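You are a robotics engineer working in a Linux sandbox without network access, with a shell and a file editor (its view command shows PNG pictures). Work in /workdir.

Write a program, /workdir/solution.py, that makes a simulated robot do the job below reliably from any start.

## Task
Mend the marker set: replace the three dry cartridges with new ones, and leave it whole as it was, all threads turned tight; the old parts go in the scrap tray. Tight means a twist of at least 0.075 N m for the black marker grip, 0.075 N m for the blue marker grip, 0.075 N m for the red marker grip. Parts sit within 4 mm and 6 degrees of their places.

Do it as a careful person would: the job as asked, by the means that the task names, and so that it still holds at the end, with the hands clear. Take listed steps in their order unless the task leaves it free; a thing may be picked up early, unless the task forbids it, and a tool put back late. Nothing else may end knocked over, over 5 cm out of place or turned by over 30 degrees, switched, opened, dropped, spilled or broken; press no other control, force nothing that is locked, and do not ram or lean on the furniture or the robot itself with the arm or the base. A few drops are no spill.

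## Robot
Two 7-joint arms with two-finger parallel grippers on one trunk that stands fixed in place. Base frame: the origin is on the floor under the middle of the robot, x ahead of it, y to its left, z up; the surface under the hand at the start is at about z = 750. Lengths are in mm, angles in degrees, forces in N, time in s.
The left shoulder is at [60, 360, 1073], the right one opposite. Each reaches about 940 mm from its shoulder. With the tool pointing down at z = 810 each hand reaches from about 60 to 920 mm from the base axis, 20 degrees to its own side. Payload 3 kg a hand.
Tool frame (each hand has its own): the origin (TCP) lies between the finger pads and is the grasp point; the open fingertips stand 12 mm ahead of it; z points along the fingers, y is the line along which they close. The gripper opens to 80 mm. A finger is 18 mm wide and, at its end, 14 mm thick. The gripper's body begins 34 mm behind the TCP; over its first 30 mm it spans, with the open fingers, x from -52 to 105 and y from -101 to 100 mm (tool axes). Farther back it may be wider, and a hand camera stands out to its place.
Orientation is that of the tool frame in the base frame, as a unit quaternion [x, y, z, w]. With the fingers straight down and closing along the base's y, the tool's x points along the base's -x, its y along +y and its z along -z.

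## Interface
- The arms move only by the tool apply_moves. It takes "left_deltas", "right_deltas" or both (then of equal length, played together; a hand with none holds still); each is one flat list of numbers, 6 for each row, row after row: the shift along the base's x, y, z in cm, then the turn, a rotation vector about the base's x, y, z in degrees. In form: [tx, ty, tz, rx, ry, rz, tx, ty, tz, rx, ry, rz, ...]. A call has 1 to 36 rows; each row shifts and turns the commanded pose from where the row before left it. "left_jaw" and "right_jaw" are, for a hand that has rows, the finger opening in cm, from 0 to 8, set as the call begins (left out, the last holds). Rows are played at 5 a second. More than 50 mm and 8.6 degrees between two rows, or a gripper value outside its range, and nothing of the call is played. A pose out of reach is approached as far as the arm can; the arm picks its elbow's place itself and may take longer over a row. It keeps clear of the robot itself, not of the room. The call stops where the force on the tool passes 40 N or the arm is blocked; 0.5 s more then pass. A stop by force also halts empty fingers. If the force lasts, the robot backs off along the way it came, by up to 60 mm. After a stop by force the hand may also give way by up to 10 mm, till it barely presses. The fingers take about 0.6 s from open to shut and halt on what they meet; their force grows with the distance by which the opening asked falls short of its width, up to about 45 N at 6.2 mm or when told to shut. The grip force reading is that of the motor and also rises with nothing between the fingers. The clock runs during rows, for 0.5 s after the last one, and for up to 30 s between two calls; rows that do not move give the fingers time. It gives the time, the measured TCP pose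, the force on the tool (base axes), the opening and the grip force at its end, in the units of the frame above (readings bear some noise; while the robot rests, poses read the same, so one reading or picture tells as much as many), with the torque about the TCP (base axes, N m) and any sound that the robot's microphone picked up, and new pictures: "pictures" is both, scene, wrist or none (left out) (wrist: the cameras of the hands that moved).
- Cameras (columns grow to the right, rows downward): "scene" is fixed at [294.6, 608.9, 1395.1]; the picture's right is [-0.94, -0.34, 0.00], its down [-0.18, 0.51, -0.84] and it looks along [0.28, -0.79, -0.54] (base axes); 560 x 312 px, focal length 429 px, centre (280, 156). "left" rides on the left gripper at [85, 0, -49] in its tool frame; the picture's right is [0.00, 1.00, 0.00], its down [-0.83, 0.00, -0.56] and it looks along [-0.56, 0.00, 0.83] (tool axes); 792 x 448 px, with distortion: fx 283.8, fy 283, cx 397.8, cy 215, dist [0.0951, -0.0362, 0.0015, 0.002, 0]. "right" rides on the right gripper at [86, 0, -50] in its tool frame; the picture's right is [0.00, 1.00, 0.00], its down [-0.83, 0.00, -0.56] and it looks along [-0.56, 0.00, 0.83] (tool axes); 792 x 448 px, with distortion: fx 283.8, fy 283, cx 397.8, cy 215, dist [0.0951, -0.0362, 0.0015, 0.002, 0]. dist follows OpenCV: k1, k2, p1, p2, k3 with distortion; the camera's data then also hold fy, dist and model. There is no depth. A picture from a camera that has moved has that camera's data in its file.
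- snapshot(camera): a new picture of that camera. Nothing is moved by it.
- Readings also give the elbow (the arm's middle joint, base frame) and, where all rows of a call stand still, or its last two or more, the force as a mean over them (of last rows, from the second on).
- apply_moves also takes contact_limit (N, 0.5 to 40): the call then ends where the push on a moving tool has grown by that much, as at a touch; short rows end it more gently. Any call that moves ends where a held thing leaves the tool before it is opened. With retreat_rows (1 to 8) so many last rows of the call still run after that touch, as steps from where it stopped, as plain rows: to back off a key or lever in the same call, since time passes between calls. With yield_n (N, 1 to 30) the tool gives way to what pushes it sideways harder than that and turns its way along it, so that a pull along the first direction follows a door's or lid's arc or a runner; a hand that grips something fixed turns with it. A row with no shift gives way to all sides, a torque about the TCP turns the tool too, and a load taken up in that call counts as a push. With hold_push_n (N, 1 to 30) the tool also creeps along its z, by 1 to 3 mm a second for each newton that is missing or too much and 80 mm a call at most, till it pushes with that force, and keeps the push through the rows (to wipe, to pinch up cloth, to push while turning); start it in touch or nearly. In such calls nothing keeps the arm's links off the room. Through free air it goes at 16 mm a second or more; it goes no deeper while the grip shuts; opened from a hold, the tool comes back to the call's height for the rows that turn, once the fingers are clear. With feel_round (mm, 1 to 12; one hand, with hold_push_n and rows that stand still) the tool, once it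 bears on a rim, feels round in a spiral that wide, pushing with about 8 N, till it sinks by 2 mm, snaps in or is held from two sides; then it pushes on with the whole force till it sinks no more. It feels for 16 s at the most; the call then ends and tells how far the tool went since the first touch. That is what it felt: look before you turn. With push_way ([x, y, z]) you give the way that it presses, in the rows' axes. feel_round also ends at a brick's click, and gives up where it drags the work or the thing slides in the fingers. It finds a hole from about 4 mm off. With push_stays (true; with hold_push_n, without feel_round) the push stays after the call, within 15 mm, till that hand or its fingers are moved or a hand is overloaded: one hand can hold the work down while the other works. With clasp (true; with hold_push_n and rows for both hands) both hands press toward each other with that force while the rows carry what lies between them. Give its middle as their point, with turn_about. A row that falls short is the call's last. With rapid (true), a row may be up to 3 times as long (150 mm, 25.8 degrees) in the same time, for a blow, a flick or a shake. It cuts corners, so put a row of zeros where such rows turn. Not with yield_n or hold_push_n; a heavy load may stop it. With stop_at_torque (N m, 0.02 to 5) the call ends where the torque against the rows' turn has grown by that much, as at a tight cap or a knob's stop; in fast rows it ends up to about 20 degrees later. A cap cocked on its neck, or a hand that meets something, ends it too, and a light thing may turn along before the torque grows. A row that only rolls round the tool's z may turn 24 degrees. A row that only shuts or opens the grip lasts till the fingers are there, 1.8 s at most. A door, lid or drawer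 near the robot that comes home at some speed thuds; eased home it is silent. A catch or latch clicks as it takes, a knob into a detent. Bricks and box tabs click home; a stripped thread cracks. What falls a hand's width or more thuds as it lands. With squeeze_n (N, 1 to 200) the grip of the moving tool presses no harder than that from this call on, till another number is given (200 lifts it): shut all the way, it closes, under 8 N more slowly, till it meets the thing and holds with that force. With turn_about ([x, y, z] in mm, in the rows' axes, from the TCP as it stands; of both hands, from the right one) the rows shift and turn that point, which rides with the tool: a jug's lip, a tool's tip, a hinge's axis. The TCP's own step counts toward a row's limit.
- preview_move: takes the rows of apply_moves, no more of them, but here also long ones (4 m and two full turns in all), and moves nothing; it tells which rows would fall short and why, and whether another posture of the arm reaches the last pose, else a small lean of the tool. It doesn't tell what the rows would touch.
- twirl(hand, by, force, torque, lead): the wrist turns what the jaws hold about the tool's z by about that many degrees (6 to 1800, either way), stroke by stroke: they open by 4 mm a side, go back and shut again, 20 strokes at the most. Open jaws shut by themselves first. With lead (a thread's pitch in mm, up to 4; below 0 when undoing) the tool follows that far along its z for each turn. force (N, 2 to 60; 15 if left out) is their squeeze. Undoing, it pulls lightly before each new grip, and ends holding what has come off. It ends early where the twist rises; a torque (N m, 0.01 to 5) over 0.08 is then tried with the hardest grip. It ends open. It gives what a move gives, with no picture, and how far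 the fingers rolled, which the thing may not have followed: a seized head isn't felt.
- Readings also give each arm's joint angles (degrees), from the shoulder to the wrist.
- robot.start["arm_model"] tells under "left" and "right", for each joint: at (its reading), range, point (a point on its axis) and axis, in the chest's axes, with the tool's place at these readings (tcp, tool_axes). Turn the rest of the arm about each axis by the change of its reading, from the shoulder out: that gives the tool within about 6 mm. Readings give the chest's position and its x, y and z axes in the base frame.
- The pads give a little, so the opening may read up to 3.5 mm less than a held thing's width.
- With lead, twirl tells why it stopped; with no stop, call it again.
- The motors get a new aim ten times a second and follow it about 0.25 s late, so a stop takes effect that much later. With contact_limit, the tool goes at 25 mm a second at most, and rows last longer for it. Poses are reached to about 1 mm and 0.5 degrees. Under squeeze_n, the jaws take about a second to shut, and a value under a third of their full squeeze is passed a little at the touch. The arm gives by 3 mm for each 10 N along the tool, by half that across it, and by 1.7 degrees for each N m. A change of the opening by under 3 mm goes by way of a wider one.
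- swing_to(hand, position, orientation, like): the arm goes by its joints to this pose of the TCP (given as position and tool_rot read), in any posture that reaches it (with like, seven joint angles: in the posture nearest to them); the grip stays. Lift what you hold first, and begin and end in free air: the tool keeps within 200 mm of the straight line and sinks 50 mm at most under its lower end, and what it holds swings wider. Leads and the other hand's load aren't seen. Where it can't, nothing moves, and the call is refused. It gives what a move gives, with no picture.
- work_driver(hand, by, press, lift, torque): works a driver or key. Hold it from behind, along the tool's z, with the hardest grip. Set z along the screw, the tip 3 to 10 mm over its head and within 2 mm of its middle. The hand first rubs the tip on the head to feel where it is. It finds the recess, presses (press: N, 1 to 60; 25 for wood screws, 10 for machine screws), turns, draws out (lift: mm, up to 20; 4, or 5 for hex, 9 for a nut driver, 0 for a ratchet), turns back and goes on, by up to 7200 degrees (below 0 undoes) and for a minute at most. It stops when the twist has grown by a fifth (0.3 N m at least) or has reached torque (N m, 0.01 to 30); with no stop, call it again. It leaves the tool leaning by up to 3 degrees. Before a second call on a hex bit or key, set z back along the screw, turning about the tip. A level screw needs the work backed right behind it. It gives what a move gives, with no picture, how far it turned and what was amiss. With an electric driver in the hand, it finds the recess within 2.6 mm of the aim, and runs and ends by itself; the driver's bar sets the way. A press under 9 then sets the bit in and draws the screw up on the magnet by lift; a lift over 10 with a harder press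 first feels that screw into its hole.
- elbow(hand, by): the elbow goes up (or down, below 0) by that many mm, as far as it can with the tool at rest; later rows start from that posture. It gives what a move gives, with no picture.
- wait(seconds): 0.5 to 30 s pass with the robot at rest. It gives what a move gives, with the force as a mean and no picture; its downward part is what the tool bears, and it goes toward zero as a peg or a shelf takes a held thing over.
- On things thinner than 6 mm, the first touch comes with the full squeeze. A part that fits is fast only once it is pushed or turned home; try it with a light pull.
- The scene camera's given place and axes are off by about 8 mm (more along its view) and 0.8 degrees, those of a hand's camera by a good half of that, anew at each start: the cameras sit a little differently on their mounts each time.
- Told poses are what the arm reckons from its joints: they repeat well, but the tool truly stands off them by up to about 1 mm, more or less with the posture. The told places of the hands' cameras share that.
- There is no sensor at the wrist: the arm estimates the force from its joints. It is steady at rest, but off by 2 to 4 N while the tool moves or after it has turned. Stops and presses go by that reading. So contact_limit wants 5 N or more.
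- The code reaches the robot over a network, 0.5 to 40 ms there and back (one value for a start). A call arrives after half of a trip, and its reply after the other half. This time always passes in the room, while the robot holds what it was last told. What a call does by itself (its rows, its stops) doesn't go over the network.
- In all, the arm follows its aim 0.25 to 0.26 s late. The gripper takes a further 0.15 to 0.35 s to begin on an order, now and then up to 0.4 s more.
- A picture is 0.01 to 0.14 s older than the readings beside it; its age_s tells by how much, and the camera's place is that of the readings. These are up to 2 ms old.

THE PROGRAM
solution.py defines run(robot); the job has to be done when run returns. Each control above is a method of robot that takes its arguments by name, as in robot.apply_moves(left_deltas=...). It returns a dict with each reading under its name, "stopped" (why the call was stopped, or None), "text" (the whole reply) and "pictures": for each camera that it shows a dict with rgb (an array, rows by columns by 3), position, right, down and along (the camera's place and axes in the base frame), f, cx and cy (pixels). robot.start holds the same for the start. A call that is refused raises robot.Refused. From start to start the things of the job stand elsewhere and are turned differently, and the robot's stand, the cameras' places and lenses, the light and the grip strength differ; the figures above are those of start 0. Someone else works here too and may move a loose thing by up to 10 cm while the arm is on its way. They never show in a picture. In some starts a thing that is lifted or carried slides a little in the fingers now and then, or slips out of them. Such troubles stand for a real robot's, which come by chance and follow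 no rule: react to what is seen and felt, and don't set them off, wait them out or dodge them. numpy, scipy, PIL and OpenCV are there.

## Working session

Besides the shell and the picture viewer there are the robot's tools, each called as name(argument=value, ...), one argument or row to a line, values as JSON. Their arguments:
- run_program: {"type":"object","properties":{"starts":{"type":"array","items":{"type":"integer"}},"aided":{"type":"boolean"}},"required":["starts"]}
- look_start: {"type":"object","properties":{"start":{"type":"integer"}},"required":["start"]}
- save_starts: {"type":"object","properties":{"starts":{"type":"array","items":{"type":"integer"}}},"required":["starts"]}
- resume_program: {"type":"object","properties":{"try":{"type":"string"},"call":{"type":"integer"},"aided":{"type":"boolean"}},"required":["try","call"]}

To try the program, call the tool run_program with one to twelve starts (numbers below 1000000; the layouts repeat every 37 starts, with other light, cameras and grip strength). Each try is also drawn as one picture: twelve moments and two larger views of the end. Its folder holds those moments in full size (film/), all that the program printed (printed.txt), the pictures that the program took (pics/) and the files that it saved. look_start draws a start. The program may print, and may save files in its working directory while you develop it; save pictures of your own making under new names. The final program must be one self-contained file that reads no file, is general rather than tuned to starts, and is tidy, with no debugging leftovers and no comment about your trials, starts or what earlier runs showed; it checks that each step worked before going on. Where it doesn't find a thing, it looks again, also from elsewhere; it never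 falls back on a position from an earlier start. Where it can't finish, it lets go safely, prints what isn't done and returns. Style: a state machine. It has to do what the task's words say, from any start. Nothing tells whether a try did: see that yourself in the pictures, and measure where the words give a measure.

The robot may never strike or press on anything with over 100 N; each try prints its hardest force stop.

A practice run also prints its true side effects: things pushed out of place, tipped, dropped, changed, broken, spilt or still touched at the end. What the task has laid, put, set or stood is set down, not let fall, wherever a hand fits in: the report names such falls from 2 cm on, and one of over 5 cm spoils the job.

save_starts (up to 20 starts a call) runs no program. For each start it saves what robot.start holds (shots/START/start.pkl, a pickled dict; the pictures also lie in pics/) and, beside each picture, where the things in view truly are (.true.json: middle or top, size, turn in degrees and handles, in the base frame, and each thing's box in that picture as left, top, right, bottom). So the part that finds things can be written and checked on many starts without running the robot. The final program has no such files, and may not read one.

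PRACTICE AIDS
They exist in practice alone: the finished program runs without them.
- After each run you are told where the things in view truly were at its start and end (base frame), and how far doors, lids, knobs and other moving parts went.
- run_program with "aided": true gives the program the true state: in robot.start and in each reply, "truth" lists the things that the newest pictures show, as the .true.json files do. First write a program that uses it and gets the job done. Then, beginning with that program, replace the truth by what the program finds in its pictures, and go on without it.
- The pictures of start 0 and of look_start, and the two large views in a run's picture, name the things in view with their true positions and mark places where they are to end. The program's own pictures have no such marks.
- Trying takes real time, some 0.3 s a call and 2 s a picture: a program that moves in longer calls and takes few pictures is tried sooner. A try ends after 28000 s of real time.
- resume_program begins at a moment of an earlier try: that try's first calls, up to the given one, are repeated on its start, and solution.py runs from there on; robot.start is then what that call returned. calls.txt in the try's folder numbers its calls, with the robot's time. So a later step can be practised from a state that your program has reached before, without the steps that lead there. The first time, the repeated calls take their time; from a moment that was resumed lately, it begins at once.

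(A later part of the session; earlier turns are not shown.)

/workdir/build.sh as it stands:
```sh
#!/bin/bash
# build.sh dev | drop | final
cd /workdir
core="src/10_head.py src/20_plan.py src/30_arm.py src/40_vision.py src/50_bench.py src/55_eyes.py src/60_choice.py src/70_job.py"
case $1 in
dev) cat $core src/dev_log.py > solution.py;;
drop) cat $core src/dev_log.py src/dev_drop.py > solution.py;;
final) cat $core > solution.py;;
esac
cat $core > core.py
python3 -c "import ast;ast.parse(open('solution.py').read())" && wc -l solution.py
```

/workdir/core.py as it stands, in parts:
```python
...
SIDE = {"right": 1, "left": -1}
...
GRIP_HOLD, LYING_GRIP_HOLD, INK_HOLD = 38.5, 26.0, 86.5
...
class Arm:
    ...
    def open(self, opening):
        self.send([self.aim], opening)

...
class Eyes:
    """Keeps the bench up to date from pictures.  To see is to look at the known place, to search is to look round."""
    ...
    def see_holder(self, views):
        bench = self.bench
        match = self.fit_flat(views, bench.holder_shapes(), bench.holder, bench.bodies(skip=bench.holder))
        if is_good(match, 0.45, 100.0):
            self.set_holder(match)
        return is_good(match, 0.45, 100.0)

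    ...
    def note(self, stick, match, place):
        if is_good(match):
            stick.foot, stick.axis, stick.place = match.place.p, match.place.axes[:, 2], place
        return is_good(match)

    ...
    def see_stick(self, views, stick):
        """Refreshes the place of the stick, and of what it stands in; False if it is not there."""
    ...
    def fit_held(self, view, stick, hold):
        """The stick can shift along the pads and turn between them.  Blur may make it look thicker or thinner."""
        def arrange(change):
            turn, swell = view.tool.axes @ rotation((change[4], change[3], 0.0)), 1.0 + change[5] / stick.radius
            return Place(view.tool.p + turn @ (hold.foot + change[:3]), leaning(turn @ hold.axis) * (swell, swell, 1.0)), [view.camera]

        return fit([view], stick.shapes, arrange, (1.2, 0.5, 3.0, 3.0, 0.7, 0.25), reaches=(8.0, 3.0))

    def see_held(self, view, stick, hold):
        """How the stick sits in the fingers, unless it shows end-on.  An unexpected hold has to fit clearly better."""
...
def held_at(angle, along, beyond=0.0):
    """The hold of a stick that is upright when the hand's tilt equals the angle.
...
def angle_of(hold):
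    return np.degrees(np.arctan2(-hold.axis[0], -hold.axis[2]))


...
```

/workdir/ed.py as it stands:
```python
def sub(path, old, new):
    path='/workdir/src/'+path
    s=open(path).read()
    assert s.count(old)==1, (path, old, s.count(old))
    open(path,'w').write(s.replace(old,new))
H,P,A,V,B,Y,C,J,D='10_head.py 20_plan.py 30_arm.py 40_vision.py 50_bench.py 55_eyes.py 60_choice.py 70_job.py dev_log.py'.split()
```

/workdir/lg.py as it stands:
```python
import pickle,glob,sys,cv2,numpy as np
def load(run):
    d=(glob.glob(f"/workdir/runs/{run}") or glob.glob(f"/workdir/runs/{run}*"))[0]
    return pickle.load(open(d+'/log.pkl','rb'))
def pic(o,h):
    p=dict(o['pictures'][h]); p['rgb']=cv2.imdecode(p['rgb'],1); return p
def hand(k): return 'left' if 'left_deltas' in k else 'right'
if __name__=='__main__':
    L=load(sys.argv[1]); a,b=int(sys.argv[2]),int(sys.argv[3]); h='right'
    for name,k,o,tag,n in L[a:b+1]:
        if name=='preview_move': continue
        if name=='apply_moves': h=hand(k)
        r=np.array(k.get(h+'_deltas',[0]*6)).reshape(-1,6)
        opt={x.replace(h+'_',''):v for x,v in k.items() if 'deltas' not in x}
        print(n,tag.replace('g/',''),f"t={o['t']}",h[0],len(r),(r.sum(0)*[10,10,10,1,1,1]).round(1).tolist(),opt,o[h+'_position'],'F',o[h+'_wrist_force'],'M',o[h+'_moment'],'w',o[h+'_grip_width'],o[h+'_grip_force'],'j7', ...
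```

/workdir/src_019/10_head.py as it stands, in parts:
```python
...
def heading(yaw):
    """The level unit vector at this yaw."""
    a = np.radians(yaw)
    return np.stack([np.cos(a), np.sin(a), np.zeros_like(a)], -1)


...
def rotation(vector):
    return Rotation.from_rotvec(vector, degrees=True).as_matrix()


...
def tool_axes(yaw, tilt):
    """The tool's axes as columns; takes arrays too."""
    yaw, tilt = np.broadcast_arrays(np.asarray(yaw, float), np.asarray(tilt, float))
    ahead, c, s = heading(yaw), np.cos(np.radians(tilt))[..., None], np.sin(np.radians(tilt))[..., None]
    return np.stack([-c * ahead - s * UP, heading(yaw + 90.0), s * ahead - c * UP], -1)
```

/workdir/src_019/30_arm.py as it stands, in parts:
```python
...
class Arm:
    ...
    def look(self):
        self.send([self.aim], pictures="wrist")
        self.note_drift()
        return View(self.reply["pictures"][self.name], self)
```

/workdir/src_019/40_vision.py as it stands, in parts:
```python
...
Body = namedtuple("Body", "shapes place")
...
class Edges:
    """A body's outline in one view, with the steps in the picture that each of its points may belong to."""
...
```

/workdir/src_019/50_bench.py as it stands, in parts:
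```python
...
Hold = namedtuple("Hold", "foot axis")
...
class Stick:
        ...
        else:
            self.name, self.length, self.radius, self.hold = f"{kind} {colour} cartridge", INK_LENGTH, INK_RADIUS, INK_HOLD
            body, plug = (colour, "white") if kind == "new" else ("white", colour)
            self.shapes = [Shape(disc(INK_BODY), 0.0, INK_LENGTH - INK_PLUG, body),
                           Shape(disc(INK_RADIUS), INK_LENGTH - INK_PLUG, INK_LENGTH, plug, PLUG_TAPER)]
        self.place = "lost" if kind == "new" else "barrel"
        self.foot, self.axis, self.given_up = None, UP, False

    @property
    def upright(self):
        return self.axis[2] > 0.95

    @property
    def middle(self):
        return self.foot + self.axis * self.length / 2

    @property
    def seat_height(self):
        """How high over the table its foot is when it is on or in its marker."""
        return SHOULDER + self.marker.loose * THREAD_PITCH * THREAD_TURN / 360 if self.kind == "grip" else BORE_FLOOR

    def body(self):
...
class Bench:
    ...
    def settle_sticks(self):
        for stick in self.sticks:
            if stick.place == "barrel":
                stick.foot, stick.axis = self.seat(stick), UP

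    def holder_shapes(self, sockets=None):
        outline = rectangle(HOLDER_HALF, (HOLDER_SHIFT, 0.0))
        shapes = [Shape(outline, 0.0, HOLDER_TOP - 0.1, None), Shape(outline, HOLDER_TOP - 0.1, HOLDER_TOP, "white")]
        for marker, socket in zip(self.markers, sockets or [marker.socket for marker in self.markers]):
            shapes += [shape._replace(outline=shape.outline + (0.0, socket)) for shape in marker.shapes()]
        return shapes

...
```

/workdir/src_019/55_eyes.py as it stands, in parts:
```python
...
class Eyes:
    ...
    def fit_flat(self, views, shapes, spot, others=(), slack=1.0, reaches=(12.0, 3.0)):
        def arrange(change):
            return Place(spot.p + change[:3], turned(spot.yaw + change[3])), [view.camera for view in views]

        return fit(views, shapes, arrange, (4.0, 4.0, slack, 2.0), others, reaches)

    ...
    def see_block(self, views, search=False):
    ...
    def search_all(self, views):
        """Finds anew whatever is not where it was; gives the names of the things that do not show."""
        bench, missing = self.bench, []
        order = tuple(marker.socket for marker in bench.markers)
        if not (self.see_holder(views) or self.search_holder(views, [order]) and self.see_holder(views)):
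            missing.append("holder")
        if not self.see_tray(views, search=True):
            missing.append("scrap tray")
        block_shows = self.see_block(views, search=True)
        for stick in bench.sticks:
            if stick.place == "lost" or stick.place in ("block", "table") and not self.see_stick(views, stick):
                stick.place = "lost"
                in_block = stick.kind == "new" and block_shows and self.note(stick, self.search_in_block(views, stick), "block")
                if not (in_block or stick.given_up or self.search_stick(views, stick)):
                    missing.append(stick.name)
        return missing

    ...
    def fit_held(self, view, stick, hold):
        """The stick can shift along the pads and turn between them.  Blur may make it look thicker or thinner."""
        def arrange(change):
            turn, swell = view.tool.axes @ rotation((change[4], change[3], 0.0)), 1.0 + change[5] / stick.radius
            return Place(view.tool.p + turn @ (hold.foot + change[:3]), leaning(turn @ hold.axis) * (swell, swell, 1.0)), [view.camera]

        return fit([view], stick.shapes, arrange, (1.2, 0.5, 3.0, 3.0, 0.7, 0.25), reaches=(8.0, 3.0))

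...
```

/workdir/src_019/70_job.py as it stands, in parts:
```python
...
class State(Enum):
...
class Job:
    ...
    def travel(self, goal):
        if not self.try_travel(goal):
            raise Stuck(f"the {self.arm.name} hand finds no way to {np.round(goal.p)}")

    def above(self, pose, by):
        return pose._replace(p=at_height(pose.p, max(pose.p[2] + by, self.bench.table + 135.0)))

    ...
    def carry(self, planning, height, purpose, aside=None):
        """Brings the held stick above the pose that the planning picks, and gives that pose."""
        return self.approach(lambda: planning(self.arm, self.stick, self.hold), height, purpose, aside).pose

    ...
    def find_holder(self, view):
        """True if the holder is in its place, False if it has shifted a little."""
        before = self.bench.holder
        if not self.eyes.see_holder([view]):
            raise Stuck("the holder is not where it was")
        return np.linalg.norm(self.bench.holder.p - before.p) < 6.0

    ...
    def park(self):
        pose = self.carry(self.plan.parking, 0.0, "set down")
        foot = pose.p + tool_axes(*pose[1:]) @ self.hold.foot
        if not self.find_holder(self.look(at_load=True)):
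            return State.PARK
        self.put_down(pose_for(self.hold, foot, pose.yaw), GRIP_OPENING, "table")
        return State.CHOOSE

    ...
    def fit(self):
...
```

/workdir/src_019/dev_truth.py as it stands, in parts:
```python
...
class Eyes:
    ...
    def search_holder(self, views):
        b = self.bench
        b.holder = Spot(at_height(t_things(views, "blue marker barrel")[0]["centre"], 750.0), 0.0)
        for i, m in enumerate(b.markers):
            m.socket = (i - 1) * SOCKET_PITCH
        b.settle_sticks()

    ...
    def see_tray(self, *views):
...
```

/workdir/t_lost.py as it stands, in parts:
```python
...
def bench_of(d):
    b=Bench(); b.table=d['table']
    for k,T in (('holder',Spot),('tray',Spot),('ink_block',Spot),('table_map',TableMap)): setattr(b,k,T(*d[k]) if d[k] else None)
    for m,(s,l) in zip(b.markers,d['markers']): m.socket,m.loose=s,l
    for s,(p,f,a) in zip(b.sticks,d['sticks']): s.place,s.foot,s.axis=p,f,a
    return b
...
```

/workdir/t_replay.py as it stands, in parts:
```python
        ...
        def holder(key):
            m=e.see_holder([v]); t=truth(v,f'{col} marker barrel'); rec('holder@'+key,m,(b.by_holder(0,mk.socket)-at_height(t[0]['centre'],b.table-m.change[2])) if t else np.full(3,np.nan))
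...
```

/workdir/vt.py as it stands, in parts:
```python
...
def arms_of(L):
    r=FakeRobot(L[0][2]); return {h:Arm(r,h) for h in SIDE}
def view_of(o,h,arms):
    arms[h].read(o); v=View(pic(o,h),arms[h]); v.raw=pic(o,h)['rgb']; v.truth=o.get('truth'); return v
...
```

View /workdir/v/a.png

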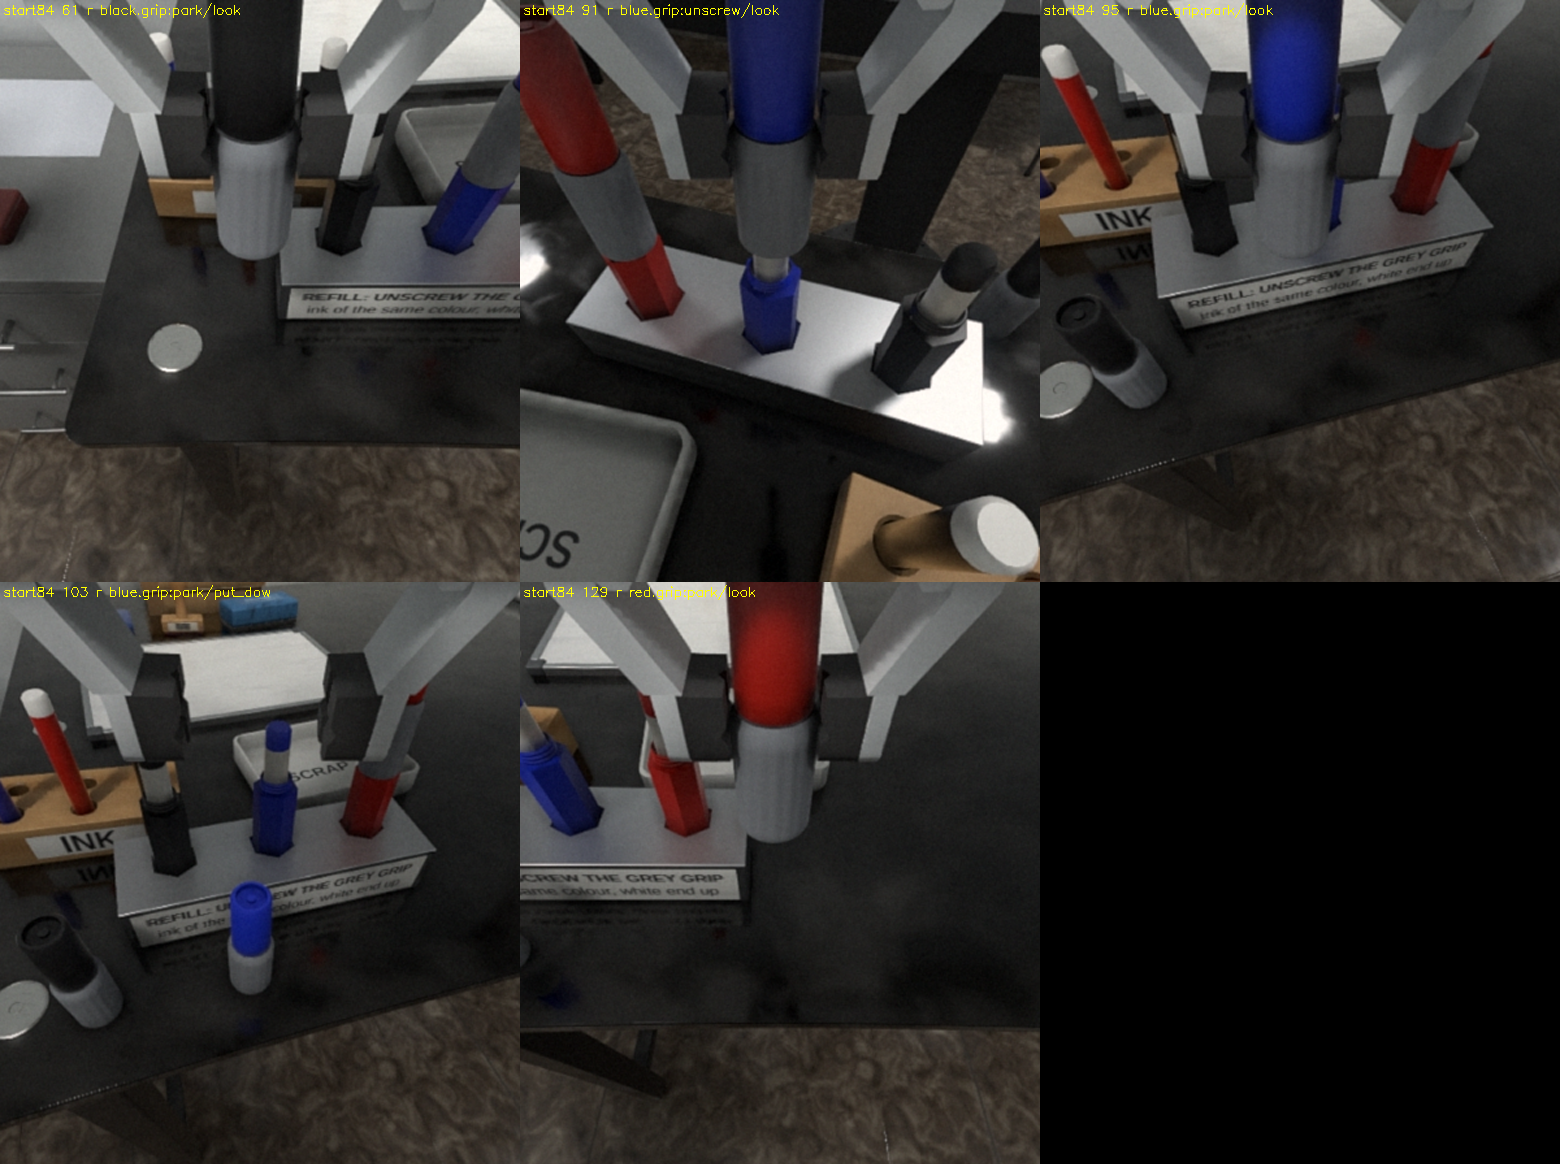

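```bash
cd /workdir && export OMP_NUM_THREADS=1 && cat > t_held2.py <<'E'
from t_lost import *
import core
for run in sys.argv[1:]:
  L=load(run); F=pickle.load(open(glob.glob(f'runs/{run}')[0]+'/fits.pkl','rb')); arms=arms_of(L)
  S=pickle.load(open(glob.glob(f'runs/{run}')[0]+'/search.pkl','rb')); b=bench_of(S[0][1]); e=Eyes(b); b.holder=None
  for h in SIDE: arms[h].camera_error=S[0][3][h]
  out=[]
  for f in F:
    if f[1]=='held' and 'grip' in f[2]:
        n=f[0]; h=hand(L[n][1]); v=view_of(L[n][2],h,arms); s=next(x for x in b.sticks if x.name==f[2]); hold=held_at(0.,GRIP_HOLD)
        m=e.fit_held(v,s,hold); new=e.see_held(v,s,hold)
        out.append(f'{m.support:.2f} {m.change[3]:.1f}>{angle_of(new):.1f},{new.foot[0]:.1f},{new.foot[2]-38.5:.1f}')
  print(run[-7:],' | '.join(out),flush=True)
E
cat > t_insp.py <<'E'
from t_lost import *
for run in sys.argv[1:]:
  L=load(run); arms=arms_of(L); S=pickle.load(open(glob.glob(f'runs/{run}')[0]+'/search.pkl','rb'))
  for n,d,vs,cam in S[1:]:
    b=bench_of(d); e=Eyes(b)
    todo=[s for s in b.sticks if s.place=='tray' or s.place=='barrel' and (s.kind=='grip' or s.kind=='new' and s.marker.grip.place!='barrel')]
    if not todo or len(vs)!=3: continue
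    for h in SIDE: arms[h].camera_error=cam[h]
    views=[view_of(L[i][2],h,arms) for i,h in vs]; rec={}; note=e.note
    def spy(s,m,p): rec[s.name]=f'{m.support:.2f}/{m.count:.0f}'; return note(s,m,p)
    e.note=spy; e.see_holder(views)
    t=[s for s in todo if s.place=='tray']
    for s in t[:1]+[s for s in todo if s not in t]: e.see_stick(views,s)
    print(run[-7:],n,' '.join(f'{s.marker.colour[:3]}.{s.kind[0]} {rec.get(s.name)}' for s in todo),flush=True)
E
(python3 t_held2.py $(cd runs; ls -d 019_*) > /tmp/a.txt & python3 t_insp.py $(cd runs; ls -d 019_* 018_start4[4578]) > /tmp/b.txt; wait); cat /tmp/a.txt /tmp/b.txt
```

```text
start63 0.80 -0.6>-0.6,-0.2,-0.3 | 0.58 -0.6>-0.6,-0.8,-0.9 | 0.81 -1.7>-1.7,-1.2,0.1 | 0.80 -0.5>-0.5,-0.1,0.9 | 0.88 0.0>0.0,0.2,-0.1 | 0.86 -0.3>-0.3,-0.4,-1.1
start74 0.75 -0.8>-0.8,-0.4,-0.3 | 0.54 -1.1>-1.1,-1.1,-0.3 | 0.61 -1.6>-1.6,-1.4,0.6 | 0.76 -0.6>-0.6,-0.2,0.5 | 0.84 -0.2>-0.2,-0.2,-0.7 | 0.77 -0.2>-0.2,0.1,-0.2
start78 0.76 -0.3>-0.3,-0.1,-0.2 | 0.56 -0.5>-0.5,-0.3,0.4 | 0.70 -0.8>-0.8,-0.6,0.1 | 0.78 -0.6>-0.6,-0.7,1.2 | 0.84 -1.1>-1.1,-0.9,-0.2 | 0.63 -0.0>-0.0,0.1,-1.4
start79 0.71 -0.6>-0.6,-0.5,-0.3 | 0.62 1.0>1.0,0.7,0.7 | 0.68 -0.7>-0.7,-0.6,1.0 | 0.85 -1.0>-1.0,-0.9,-0.7 | 0.83 -0.3>-0.3,0.0,-0.8 | 0.80 -0.2>-0.2,-0.3,-1.1
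start80 0.76 -0.3>-0.3,-0.2,0.3 | 0.51 2.3>2.3,1.5,-0.6 | 0.71 -0.6>-0.6,-0.4,0.9 | 0.86 -0.6>-0.6,-0.4,-0.3 | 0.79 -0.3>-0.3,-0.3,-1.2 | 0.84 -0.1>-0.1,-0.1,-0.8
start81 0.86 -1.2>-1.2,-0.6,0.4 | 0.49 -0.6>-0.6,-0.7,-0.3 | 0.65 -1.5>-1.5,-1.3,-0.8 | 0.74 -0.9>-0.9,-0.6,0.0 | 0.77 0.1>0.1,-0.1,0.0 | 0.69 -0.7>-0.7,-0.7,-0.9
start82 0.77 -0.5>-0.5,-0.7,-1.8 | 0.46 2.9>2.9,1.6,-1.7 | 0.63 -0.4>-0.4,-0.2,0.5 | 0.79 -1.3>-1.3,-0.7,1.4 | 0.73 -1.3>-1.3,-1.0,1.4 | 0.59 -0.2>-0.2,-0.5,-2.0
start83 0.74 -0.5>-0.5,-0.7,-0.9 | 0.41 0.0>0.0,-0.0,-0.5 | 0.65 0.3>0.3,-0.4,-1.3 | 0.88 -1.0>-1.0,-0.7,0.3 | 0.76 -0.2>-0.2,-0.3,0.3 | 0.86 -1.2>-1.2,-1.1,0.0
start84 0.86 -0.3>-0.3,-0.6,-1.2 | 0.53 5.8>5.8,4.0,-0.2 | 0.77 -0.5>-0.5,-0.7,-0.1 | 0.84 -0.3>-0.3,0.1,1.4 | 0.77 -1.7>-1.7,-1.7,-1.7 | 0.86 -1.4>-1.4,-1.2,-0.3
start85 0.75 -0.3>-0.3,-0.5,-0.8 | 0.44 1.0>1.0,0.6,-0.5 | 0.62 0.0>0.0,-0.3,-1.6 | 0.81 -0.8>-0.8,-0.6,-0.6 | 0.81 -0.5>-0.5,-0.8,-1.0 | 0.85 -1.0>-1.0,-0.7,-0.4
start86 0.81 -0.8>-0.8,-0.4,-0.2 | 0.47 0.5>0.5,0.0,0.0 | 0.79 -1.1>-1.1,-1.1,-1.0 | 0.83 -0.7>-0.7,-0.5,-0.3 | 0.90 0.5>0.5,0.3,-0.7 | 0.88 -0.5>-0.5,-0.6,-1.6
start87 0.86 -0.5>-0.5,-0.7,-1.2 | 0.40 -0.6>-0.6,-0.6,0.4 | 0.69 -0.3>-0.3,-0.2,1.0 | 0.77 -0.6>-0.6,-0.3,1.9 | 0.78 -0.7>-0.7,-0.5,0.8 | 0.72 1.1>1.1,0.8,-2.0
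start44 108 red.g 0.83/230
start44 204 bla.d 0.59/170
start44 297 red.d 0.82/169 blu.d 0.82/168 blu.n 0.86/94 bla.d 0.65/161 bla.n 0.89/84
start44 381 red.d 0.80/178 red.n 0.64/96 blu.g 0.83/188 blu.d 0.64/184 bla.d 0.68/156 bla.n 0.77/69
start44 484 red.g 0.84/190 red.d 0.76/164 blu.g 0.79/169 blu.d 0.64/178 bla.g 0.82/117 bla.d 0.62/146
start45 106 red.g 0.89/252
start45 238 red.d 0.82/159 blu.d 0.75/164 bla.d 0.63/145
start45 318 red.d 0.67/180 red.n 0.81/98 blu.d 0.77/195 blu.n 0.87/92 bla.d 0.72/169 bla.n 0.91/83
start45 465 red.g 0.78/302 red.d 0.69/164 blu.g 0.75/250 blu.d 0.70/159 bla.g 0.75/166 bla.d 0.76/149
start47 216 blu.d 0.76/181 bla.d 0.73/161
start47 236 blu.d None bla.d None
start47 311 red.d 0.79/181 blu.d 0.67/174 blu.n 0.88/84 bla.d 0.74/151 bla.n 0.93/72
start47 361 red.d 0.80/181 red.n 0.77/92 blu.d 0.64/174 blu.n 0.88/92 bla.d 0.71/157 bla.n 0.86/78
start47 548 red.g 0.84/298 red.d 0.77/152 blu.g 0.76/258 blu.d 0.61/174 bla.g 0.72/133 bla.d 0.73/138
start48 107 red.g 0.87/234
start48 190 bla.d 0.74/159
start48 288 red.d 0.59/160 blu.d 0.69/170 blu.n 0.86/96 bla.d 0.75/134 bla.n 0.91/86
start48 389 red.d 0.69/178 blu.d 0.69/174 blu.n 0.86/80 bla.d 0.68/148 bla.n 0.84/73
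start48 423 red.d 0.66/178 blu.d 0.63/174 blu.n 0.72/56 bla.d 0.72/149 bla.n 0.86/54
start48 443 red.d 0.66/173 blu.d 0.61/174 blu.n 0.80/80 bla.d 0.71/146 bla.n 0.92/66
start48 553 red.d 0.60/160 blu.g 0.82/269 blu.d 0.70/170 bla.g 0.74/198 bla.d 0.75/134
start63 42 red.g 0.79/214 blu.g 0.77/247 bla.g 0.72/191
start63 405 red.g 0.84/284 red.d 0.57/144 blu.g 0.88/253 blu.d 0.75/144 bla.g 0.84/150 bla.d 0.69/130
start74 413 red.g 0.80/280 red.d 0.91/114 blu.g 0.80/232 blu.d 0.84/132 bla.g 0.81/107 bla.d 0.88/96
start78 411 red.g 0.85/294 red.d 0.77/158 blu.g 0.77/263 blu.d 0.79/137 bla.g 0.83/136 bla.d 0.83/135
start79 399 red.g 0.84/294 red.d 0.77/144 blu.g 0.91/250 blu.d 0.71/151 bla.g 0.87/120 bla.d 0.78/140
start80 390 red.g 0.79/286 red.d 0.74/162 blu.g 0.79/232 blu.d 0.71/152 bla.g 0.73/142 bla.d 0.74/145
start81 408 red.g 0.82/282 red.d 0.71/166 blu.g 0.76/233 blu.d 0.65/160 bla.g 0.78/152 bla.d 0.82/119
start82 42 red.g 0.83/240 blu.g 0.84/244 bla.g 0.78/213
start82 409 red.g 0.85/250 red.d 0.68/173 blu.g 0.76/246 blu.d 0.80/157 bla.g 0.80/162 bla.d 0.69/145
start83 42 red.g 0.81/140 blu.g 0.68/64 bla.g 0.86/48
start83 406 red.g 0.77/302 red.d 0.76/134 blu.g 0.83/285 blu.d 0.59/146 bla.g 0.76/153 bla.d 0.68/131
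start84 397 red.g 0.80/300 red.d 0.74/163 blu.g 0.76/270 blu.d 0.73/166 bla.g 0.70/142 bla.d 0.73/136
start85 394 red.g 0.82/264 red.d 0.53/160 blu.g 0.81/250 blu.d 0.55/166 bla.g 0.81/119 bla.d 0.47/135
start86 224 red.d 0.83/156 blu.d 0.79/152 bla.d 0.79/139 bla.n 0.93/78
start86 408 red.g 0.83/310 red.d 0.83/146 blu.g 0.89/252 blu.d 0.83/152 bla.g 0.84/165 bla.d 0.82/136
start87 425 red.g 0.84/187 red.d 0.71/138 blu.g 0.80/206 blu.d 0.69/134 bla.g 0.79/139 bla.d 0.63/110
```

```bash
cd /workdir && export OMP_NUM_THREADS=1 && python3 - <<'E'
from ed import *
sub(Y,"""        return fit([view], stick.shapes, arrange, (1.2, 0.5, 3.0, 3.0, 0.7, 0.25), reaches=(8.0, 3.0))""",
"""        turn_spread = 1.0 if stick.kind == "grip" else 3.0
        return fit([view], stick.shapes, arrange, (1.2, 0.5, 3.0, turn_spread, 0.7, 0.25), reaches=(8.0, 3.0))""")
sub(B,"""    @property
    def middle(self):""","""    @property
    def covered(self):
        return self.kind != "grip" and self.place == self.marker.grip.place == "barrel"

    @property
    def middle(self):""")
sub(Y,"""        bench, missing = self.bench, []
        order = tuple(marker.socket for marker in bench.markers)
        if not (self.see_holder(views) or self.search_holder(views, [order]) and self.see_holder(views)):
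            missing.append("holder")
        if not self.see_tray(views, search=True):
            missing.append("scrap tray")
        block_shows = self.see_block(views, search=True)
        for stick in bench.sticks:
            if stick.place == "lost" or stick.place in ("block", "table") and not self.see_stick(views, stick):
""","""        bench, order = self.bench, tuple(marker.socket for marker in self.bench.markers)
        holder_shows = self.see_holder(views) or self.search_holder(views, [order]) and self.see_holder(views)
        tray_shows, block_shows = self.see_tray(views, search=True), self.see_block(views, search=True)
        missing = [name for name, shows in (("holder", holder_shows), ("scrap tray", tray_shows)) if not shows]
        for stick in bench.sticks:
            should_show = {"barrel": holder_shows and not stick.covered, "tray": tray_shows, "hand": False}.get(stick.place, True)
            if stick.place == "lost" or should_show and not self.see_stick(views, stick):
""")
E
./build.sh dev; cat > t_held2.py <<'E'
from t_lost import *
for run in sys.argv[1:]:
  L=load(run); F=pickle.load(open(glob.glob(f'runs/{run}')[0]+'/fits.pkl','rb')); arms=arms_of(L)
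  S=pickle.load(open(glob.glob(f'runs/{run}')[0]+'/search.pkl','rb')); b=bench_of(S[0][1]); e=Eyes(b); b.holder=None
  for h in SIDE: arms[h].camera_error=S[0][3][h]
  out=[]
  for f in F:
    if f[1]=='held' and 'grip' in f[2]:
        n=f[0]; h=hand(L[n][1]); v=view_of(L[n][2],h,arms); s=next(x for x in b.sticks if x.name==f[2]); hold=held_at(0.,GRIP_HOLD)
        first=e.fit_held(v,s,hold); alt=[]
        if first.support<0.8:
          for slide, turn in product(np.arange(-16, 21, 4), (0, -5, 5, -10, 10, -17, 17)):
            axes = rotation((0.0, turn, 0.0)); m=e.fit_held(v,s,Hold(axes @ (hold.foot - slide * hold.axis), axes @ hold.axis))
            if abs(turn)>5 or abs(slide)>4: alt.append(m.support*min(1.0, m.count / (0.8 * first.count + 1.0))- 0.08 - 0.005 * (abs(slide) + abs(turn) / 2))
        out.append(f'{first.support:.2f} {first.change[3]:.1f} alt {max(alt,default=0)-first.support:.2f}')
  print(run[-7:],' | '.join(out),flush=True)
E
(python3 t_held2.py $(cd runs; ls -d 019_start[67]* 019_start8[01]) > /tmp/a.txt & python3 t_held2.py $(cd runs; ls -d 019_start8[2-7]) > /tmp/b.txt; wait); cat /tmp/a.txt /tmp/b.txt
```

```text
1840 solution.py
start63 0.80 -0.3 alt -0.80 | 0.57 -0.2 alt -0.15 | 0.79 -1.1 alt -0.36 | 0.81 -0.3 alt -0.81 | 0.88 0.0 alt -0.88 | 0.86 -0.2 alt -0.86
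start74 0.76 -0.5 alt -0.26 | 0.57 -0.6 alt -0.17 | 0.60 -1.0 alt -0.29 | 0.77 -0.4 alt -0.28 | 0.82 -0.1 alt -0.82 | 0.77 -0.1 alt -0.32
start78 0.76 -0.2 alt -0.25 | 0.56 -0.3 alt -0.15 | 0.70 -0.5 alt -0.34 | 0.78 -0.4 alt -0.29 | 0.86 -0.7 alt -0.86 | 0.63 -0.0 alt -0.29
start79 0.70 -0.4 alt -0.22 | 0.59 0.1 alt -0.17 | 0.67 -0.4 alt -0.33 | 0.86 -0.6 alt -0.86 | 0.83 -0.1 alt -0.83 | 0.78 -0.4 alt -0.35
start80 0.76 -0.2 alt -0.27 | 0.50 0.1 alt -0.13 | 0.72 -0.4 alt -0.40 | 0.86 -0.3 alt -0.86 | 0.83 -0.2 alt -0.83 | 0.83 -0.1 alt -0.83
start81 0.84 -0.7 alt -0.84 | 0.49 -0.4 alt -0.09 | 0.63 -1.0 alt -0.30 | 0.74 -0.5 alt -0.26 | 0.77 0.1 alt -0.35 | 0.68 -0.5 alt -0.28
start82 0.77 -0.3 alt -0.25 | 0.47 0.4 alt -0.04 | 0.63 -0.2 alt -0.30 | 0.78 -0.7 alt -0.22 | 0.71 -0.9 alt -0.32 | 0.60 -0.1 alt -0.22
start83 0.74 -0.3 alt -0.26 | 0.41 0.0 alt -0.14 | 0.63 0.1 alt -0.24 | 0.85 -0.6 alt -0.85 | 0.76 -0.1 alt -0.33 | 0.84 -0.8 alt -0.84
start84 0.86 -0.2 alt -0.86 | 0.42 -0.0 alt 0.04 | 0.79 -0.4 alt -0.38 | 0.84 -0.2 alt -0.84 | 0.76 -1.1 alt -0.30 | 0.87 -0.9 alt -0.87
start85 0.77 -0.2 alt -0.19 | 0.40 0.0 alt 0.05 | 0.62 0.0 alt -0.26 | 0.78 -0.4 alt -0.18 | 0.83 -0.3 alt -0.83 | 0.85 -0.6 alt -0.85
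start86 0.83 -0.5 alt -0.83 | 0.46 0.2 alt -0.12 | 0.77 -0.7 alt -0.34 | 0.84 -0.4 alt -0.84 | 0.89 0.3 alt -0.89 | 0.88 -0.3 alt -0.88
start87 0.87 -0.3 alt -0.87 | 0.42 -0.1 alt -0.08 | 0.72 -0.2 alt -0.41 | 0.75 -0.3 alt -0.23 | 0.78 -0.3 alt -0.29 | 0.74 0.3 alt -0.33
```

```bash
cd /workdir && python3 - <<'E'
from ed import *
sub(J,"""        pose = self.carry(self.plan.parking, 0.0, "set down")
        foot = pose.p + tool_axes(*pose[1:]) @ self.hold.foot
        if not self.find_holder(self.look(at_load=True)):
            return State.PARK
""","""        \"\"\"The grey grip is looked at from further back, where it does not show against the grey holder.\"\"\"
        pose = self.carry(self.plan.parking, 0.0, "set down", lambda p: self.above(p._replace(p=p.p - 95.0 * heading(p.yaw)), 0.0))
        foot = pose.p + tool_axes(*pose[1:]) @ self.hold.foot
        self.look(at_load=True)
        self.travel(self.above(pose, 0.0))
        if not self.find_holder(self.look()):
            return State.PARK
""")
E
./build.sh dev; sed -n 1,200p src/dev_truth.py | head -5; python3 - <<'E'
import pickle,glob,numpy as np
# weakest checks in the normal path
rows=[]
for d in sorted(glob.glob('/workdir/runs/019_*')):
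    F=pickle.load(open(d+'/fits.pkl','rb')); L=pickle.load(open(d+'/log.pkl','rb'))
    best={}
    for f in F:
        if f[1]=='held' or 'survey' in L[f[0]][3] or 'inspect' in L[f[0]][3] or 'recover' in L[f[0]][3] or L[f[0]][3]=='' : continue
        k=(f[0],f[2]); 
        if k not in best or f[4]>best[k][4]: best[k]=f
    for f in best.values():
        tag=L[f[0]][3]
        if 'dry' in f[2] and f[2].split()[1] not in tag: continue
        rows.append((tag.split(':')[0].split('.')[-1]+':'+tag.split(':')[-1].split('/')[0],f[2].split()[-1] if f[1]=='fit_stick' else f[2],f[4],f[5],d[-2:],f[0]))
from collections import defaultdict
G=defaultdict(list)
for r in rows: G[r[:2]].append(r[2:])
for k,v in sorted(G.items()):
    print(k,len(v),'support',sorted(v)[:4],'count',sorted(x[1] for x in v)[:4])
E
```

```text
1843 solution.py


class View:
    def __init__(self, picture, arm):
        self.picture, self.arm, self.truth = picture, arm, arm.reply.get("truth")
('dry:fetch', 'holder') 36 support [(0.48, 170, '74', 191), (0.49, 179, '78', 185), (0.52, 222, '78', 163), (0.52, 240, '86', 181)] count [159, 170, 174, 175]
('dry:scrap', 'cartridge') 36 support [(0.71, 88, '63', 206), (0.73, 92, '85', 195), (0.79, 101, '87', 221), (0.8, 85, '85', 157)] count [80, 81, 83, 83]
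('dry:scrap', 'tray') 72 support [(0.83, 169, '78', 151), (0.85, 175, '78', 159), (0.88, 148, '87', 221), (0.88, 149, '83', 206)] count [134, 135, 138, 138]
('grip:fetch', 'grip') 36 support [(0.83, 90, '79', 255), (0.83, 96, '84', 259), (0.84, 90, '82', 264), (0.84, 91, '85', 253)] count [90, 90, 91, 93]
('grip:fit', 'holder') 36 support [(0.65, 491, '83', 271), (0.67, 465, '63', 271), (0.67, 489, '85', 260), (0.67, 524, '63', 318)] count [416, 434, 439, 441]
('grip:park', 'grip') 36 support [(0.81, 92, '84', 69), (0.83, 86, '81', 67), (0.83, 93, '83', 77), (0.83, 130, '63', 115)] count [85, 85, 86, 87]
('grip:park', 'holder') 36 support [(0.66, 312, '87', 150), (0.68, 325, '78', 131), (0.7, 323, '84', 129), (0.71, 309, '74', 132)] count [168, 199, 202, 205]
('grip:tighten', 'grip') 72 support [(0.67, 94, '78', 305), (0.75, 31, '82', 305), (0.76, 90, '63', 305), (0.77, 91, '85', 294)] count [31, 36, 54, 66]
('grip:tighten', 'holder') 72 support [(0.68, 400, '80', 293), (0.71, 1277, '85', 274), (0.71, 1282, '86', 288), (0.71, 1291, '78', 285)] count [322, 336, 348, 357]
('grip:unscrew', 'grip') 36 support [(0.72, 322, '83', 51), (0.74, 466, '81', 75), (0.76, 299, '63', 51), (0.76, 299, '82', 51)] count [284, 299, 299, 310]
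('grip:unscrew', 'holder') 36 support [(0.73, 1320, '80', 110), (0.75, 1363, '87', 125), (0.75, 1414, '83', 123), (0.76, 1303, '85', 111)] count [1291, 1303, 1320, 1322]
('new:fetch', 'block') 36 support [(0.66, 104, '63', 213), (0.67, 105, '79', 202), (0.7, 116, '85', 202), (0.7, 118, '87', 225)] count [96, 97, 104, 105]
('new:fetch', 'cartridge') 36 support [(0.57, 87, '83', 213), (0.58, 82, '79', 202), (0.61, 109, '86', 200), (0.65, 112, '86', 231)] count [72, 74, 74, 75]
('new:insert', 'cartridge') 36 support [(0.32, 34, '86', 213), (0.65, 52, '81', 215), (0.66, 62, '86', 263), (0.79, 68, '81', 233)] count [34, 45, 47, 52]
('new:insert', 'holder') 72 support [(0.51, 304, '86', 213), (0.6, 600, '86', 263), (0.61, 242, '82', 220), (0.63, 540, '79', 249)] count [186, 215, 242, 246]
```

```bash
cd /workdir && export OMP_NUM_THREADS=1 && cat vt.py | head -60; cat > t_ov.py <<'E'
"""python3 t_ov.py RUN n ... : holder outline over the picture, green where supported"""
from t_lost import *
T=[]
for run,n in zip(sys.argv[1::2],map(int,sys.argv[2::2])):
    L=load(run); arms=arms_of(L); S=pickle.load(open(glob.glob(f'runs/{run}')[0]+'/search.pkl','rb')); b=bench_of(S[0][1]); e=Eyes(b)
    for h in SIDE: arms[h].camera_error=S[0][3][h]
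    tag=L[n][3]; col,kind=tag.split(':')[0].split('.'); order=['black','blue','red']
    for m in b.markers:
        m.grip.place='hand'; m.loose=True
        if kind=='new' or order.index(m.colour)<order.index(col): m.dry.place='hand'
        m.new.place='barrel' if kind=='new' and order.index(m.colour)<=order.index(col) else 'hand'
    b.settle_sticks(); v=view_of(L[n][2],hand(L[n][1]),arms)
    m=e.fit_flat([v],b.holder_shapes(),b.holder,[]); print(run,n,tag,round(m.support,2),round(m.count),m.change.round(1),'tilt',round(arms[hand(L[n][1])].pose.tilt))
    E=Edges(v,v.camera,Body(b.holder_shapes(),m.place),[],3.0); ok=(E.weight*(np.abs(E.offsets)<1.3)).max(1)
    im=np.clip(v.whole,0,255).astype(np.uint8)[:,:,::-1].copy()
    for p,k in zip(E.at,ok): cv2.circle(im,tuple(np.round(p).astype(int)),1,(0,255,0) if k>.5 else (0,0,255),-1)
    T.append(cv2.rotate(im,cv2.ROTATE_180))
while len(T)%2: T.append(T[0]*0)
cv2.imwrite('v/a.png',np.vstack([np.hstack(T[i:i+2]) for i in range(0,len(T),2)]))
E
python3 t_ov.py 019_start74 191 019_start78 185 019_start78 163 019_start86 181 019_start86 213 019_start86 263
```

```text
"""vision test helpers"""
import sys,os,re,glob,time
from lg import *
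for f in ('10_head','20_plan','30_arm','40_vision','50_bench','55_eyes','60_choice'):
    if os.path.exists(f'/workdir/src/{f}.py'): exec(compile(open(f'/workdir/src/{f}.py').read(),f,'exec'))
np.set_printoptions(precision=2,suppress=True,linewidth=220)
class FakeRobot:
    def __init__(s,start): s.start=start
def arms_of(L):
    r=FakeRobot(L[0][2]); return {h:Arm(r,h) for h in SIDE}
def view_of(o,h,arms):
    arms[h].read(o); v=View(pic(o,h),arms[h]); v.raw=pic(o,h)['rgb']; v.truth=o.get('truth'); return v
def views_of(L,arms,pat):
    out=[]
    for name,k,o,tag,n in L:
        if o.get('pictures') and re.search(pat,tag or 'start'):
            for h in o['pictures']:
                if h!='scene':
                    v=view_of(o,h,arms); v.n=n; v.tag=tag; out.append(v)
    return out
def truth(v,name): return [t for t in v.truth if t['name']==name and 'centre' in t]
def draw(v,bodies,Z=3,box=None,G=0.7,others=(),mask=False,pad=14):
    E=[Edges(v,v.camera,b,[*others,*[c for c in bodies if c is not b]],3.0) for b in bodies]
    at=np.vstack([e.at for e in E]) if E else np.zeros((0,2))
    if box is None:
        lo=np.maximum(at.min(0)-pad,0).astype(int); hi=np.minimum(at.max(0)+pad,(792,448)).astype(int)
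    else: lo,hi=np.array(box[:2]),np.array(box[2:])
    im=v.raw[lo[1]:hi[1],lo[0]:hi[0],::-1]
    im=(255*(im/255.)**G).astype(np.uint8)
    if mask: im[np.isnan(v.rgb[lo[1]:hi[1],lo[0]:hi[0],0]),1]+=40
    im=cv2.resize(im,None,fx=Z,fy=Z,interpolation=cv2.INTER_CUBIC)
    for e in E:
        ok=(e.weight*(np.abs(e.offsets)<1.3)).max(1,initial=0)>0.5
        for p,k in zip(e.at,ok):
            q=((p-lo+0.5)*Z-0.5); cv2.circle(im,(int(round(q[0])),int(round(q[1]))),1,(0,255,0) if k else (0,255,255),-1 if Z>2 else 0)
    return cv2.rotate(im,cv2.ROTATE_180)
def sheet(ims,W=1600,name='v/a.png'):
    rows=[];cur=[];w=0
    for im in ims:
        im=im[:,:W]
        if w+im.shape[1]>W: rows.append(cur);cur=[];w=0
        cur.append(im);w+=im.shape[1]
    rows.append(cur); out=[]
    for r in rows:
        H=max(i.shape[0] for i in r); row=np.zeros((H,W,3),np.uint8); x=0
        for i in r: row[:i.shape[0],x:x+i.shape[1]]=i; x+=i.shape[1]
        out.append(row)
    cv2.imwrite(name,np.vstack(out))
def first_truth(L,name,n=0):
    for _,k,o,tag,i in L[n:]:
        for t in o.get('truth') or []:
            if t['name']==name and 'centre' in t: return t
019_start74 191 red.dry:fetch/take/find/look 0.48 170 [-0.5  0.5  0.5  0.3] tilt -70
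019_start78 185 red.dry:fetch/take/find/look 0.49 180 [ 0.3 -0.3  0.7 -0.2] tilt -70
019_start78 163 blue.dry:fetch/take/find/look 0.53 222 [ 0.6  1.9 -0.8  0.2] tilt -70
019_start86 181 red.dry:fetch/take/find/look 0.52 241 [ 1.1 -0.4 -0.2 -0.5] tilt -70
019_start86 213 black.new:insert/find/look 0.57 296 [ 0.  -1.8  0.5 -1. ] tilt 48
019_start86 263 red.new:insert/find/look 0.59 601 [-0.1  0.   0.8 -0.1] tilt 25
```

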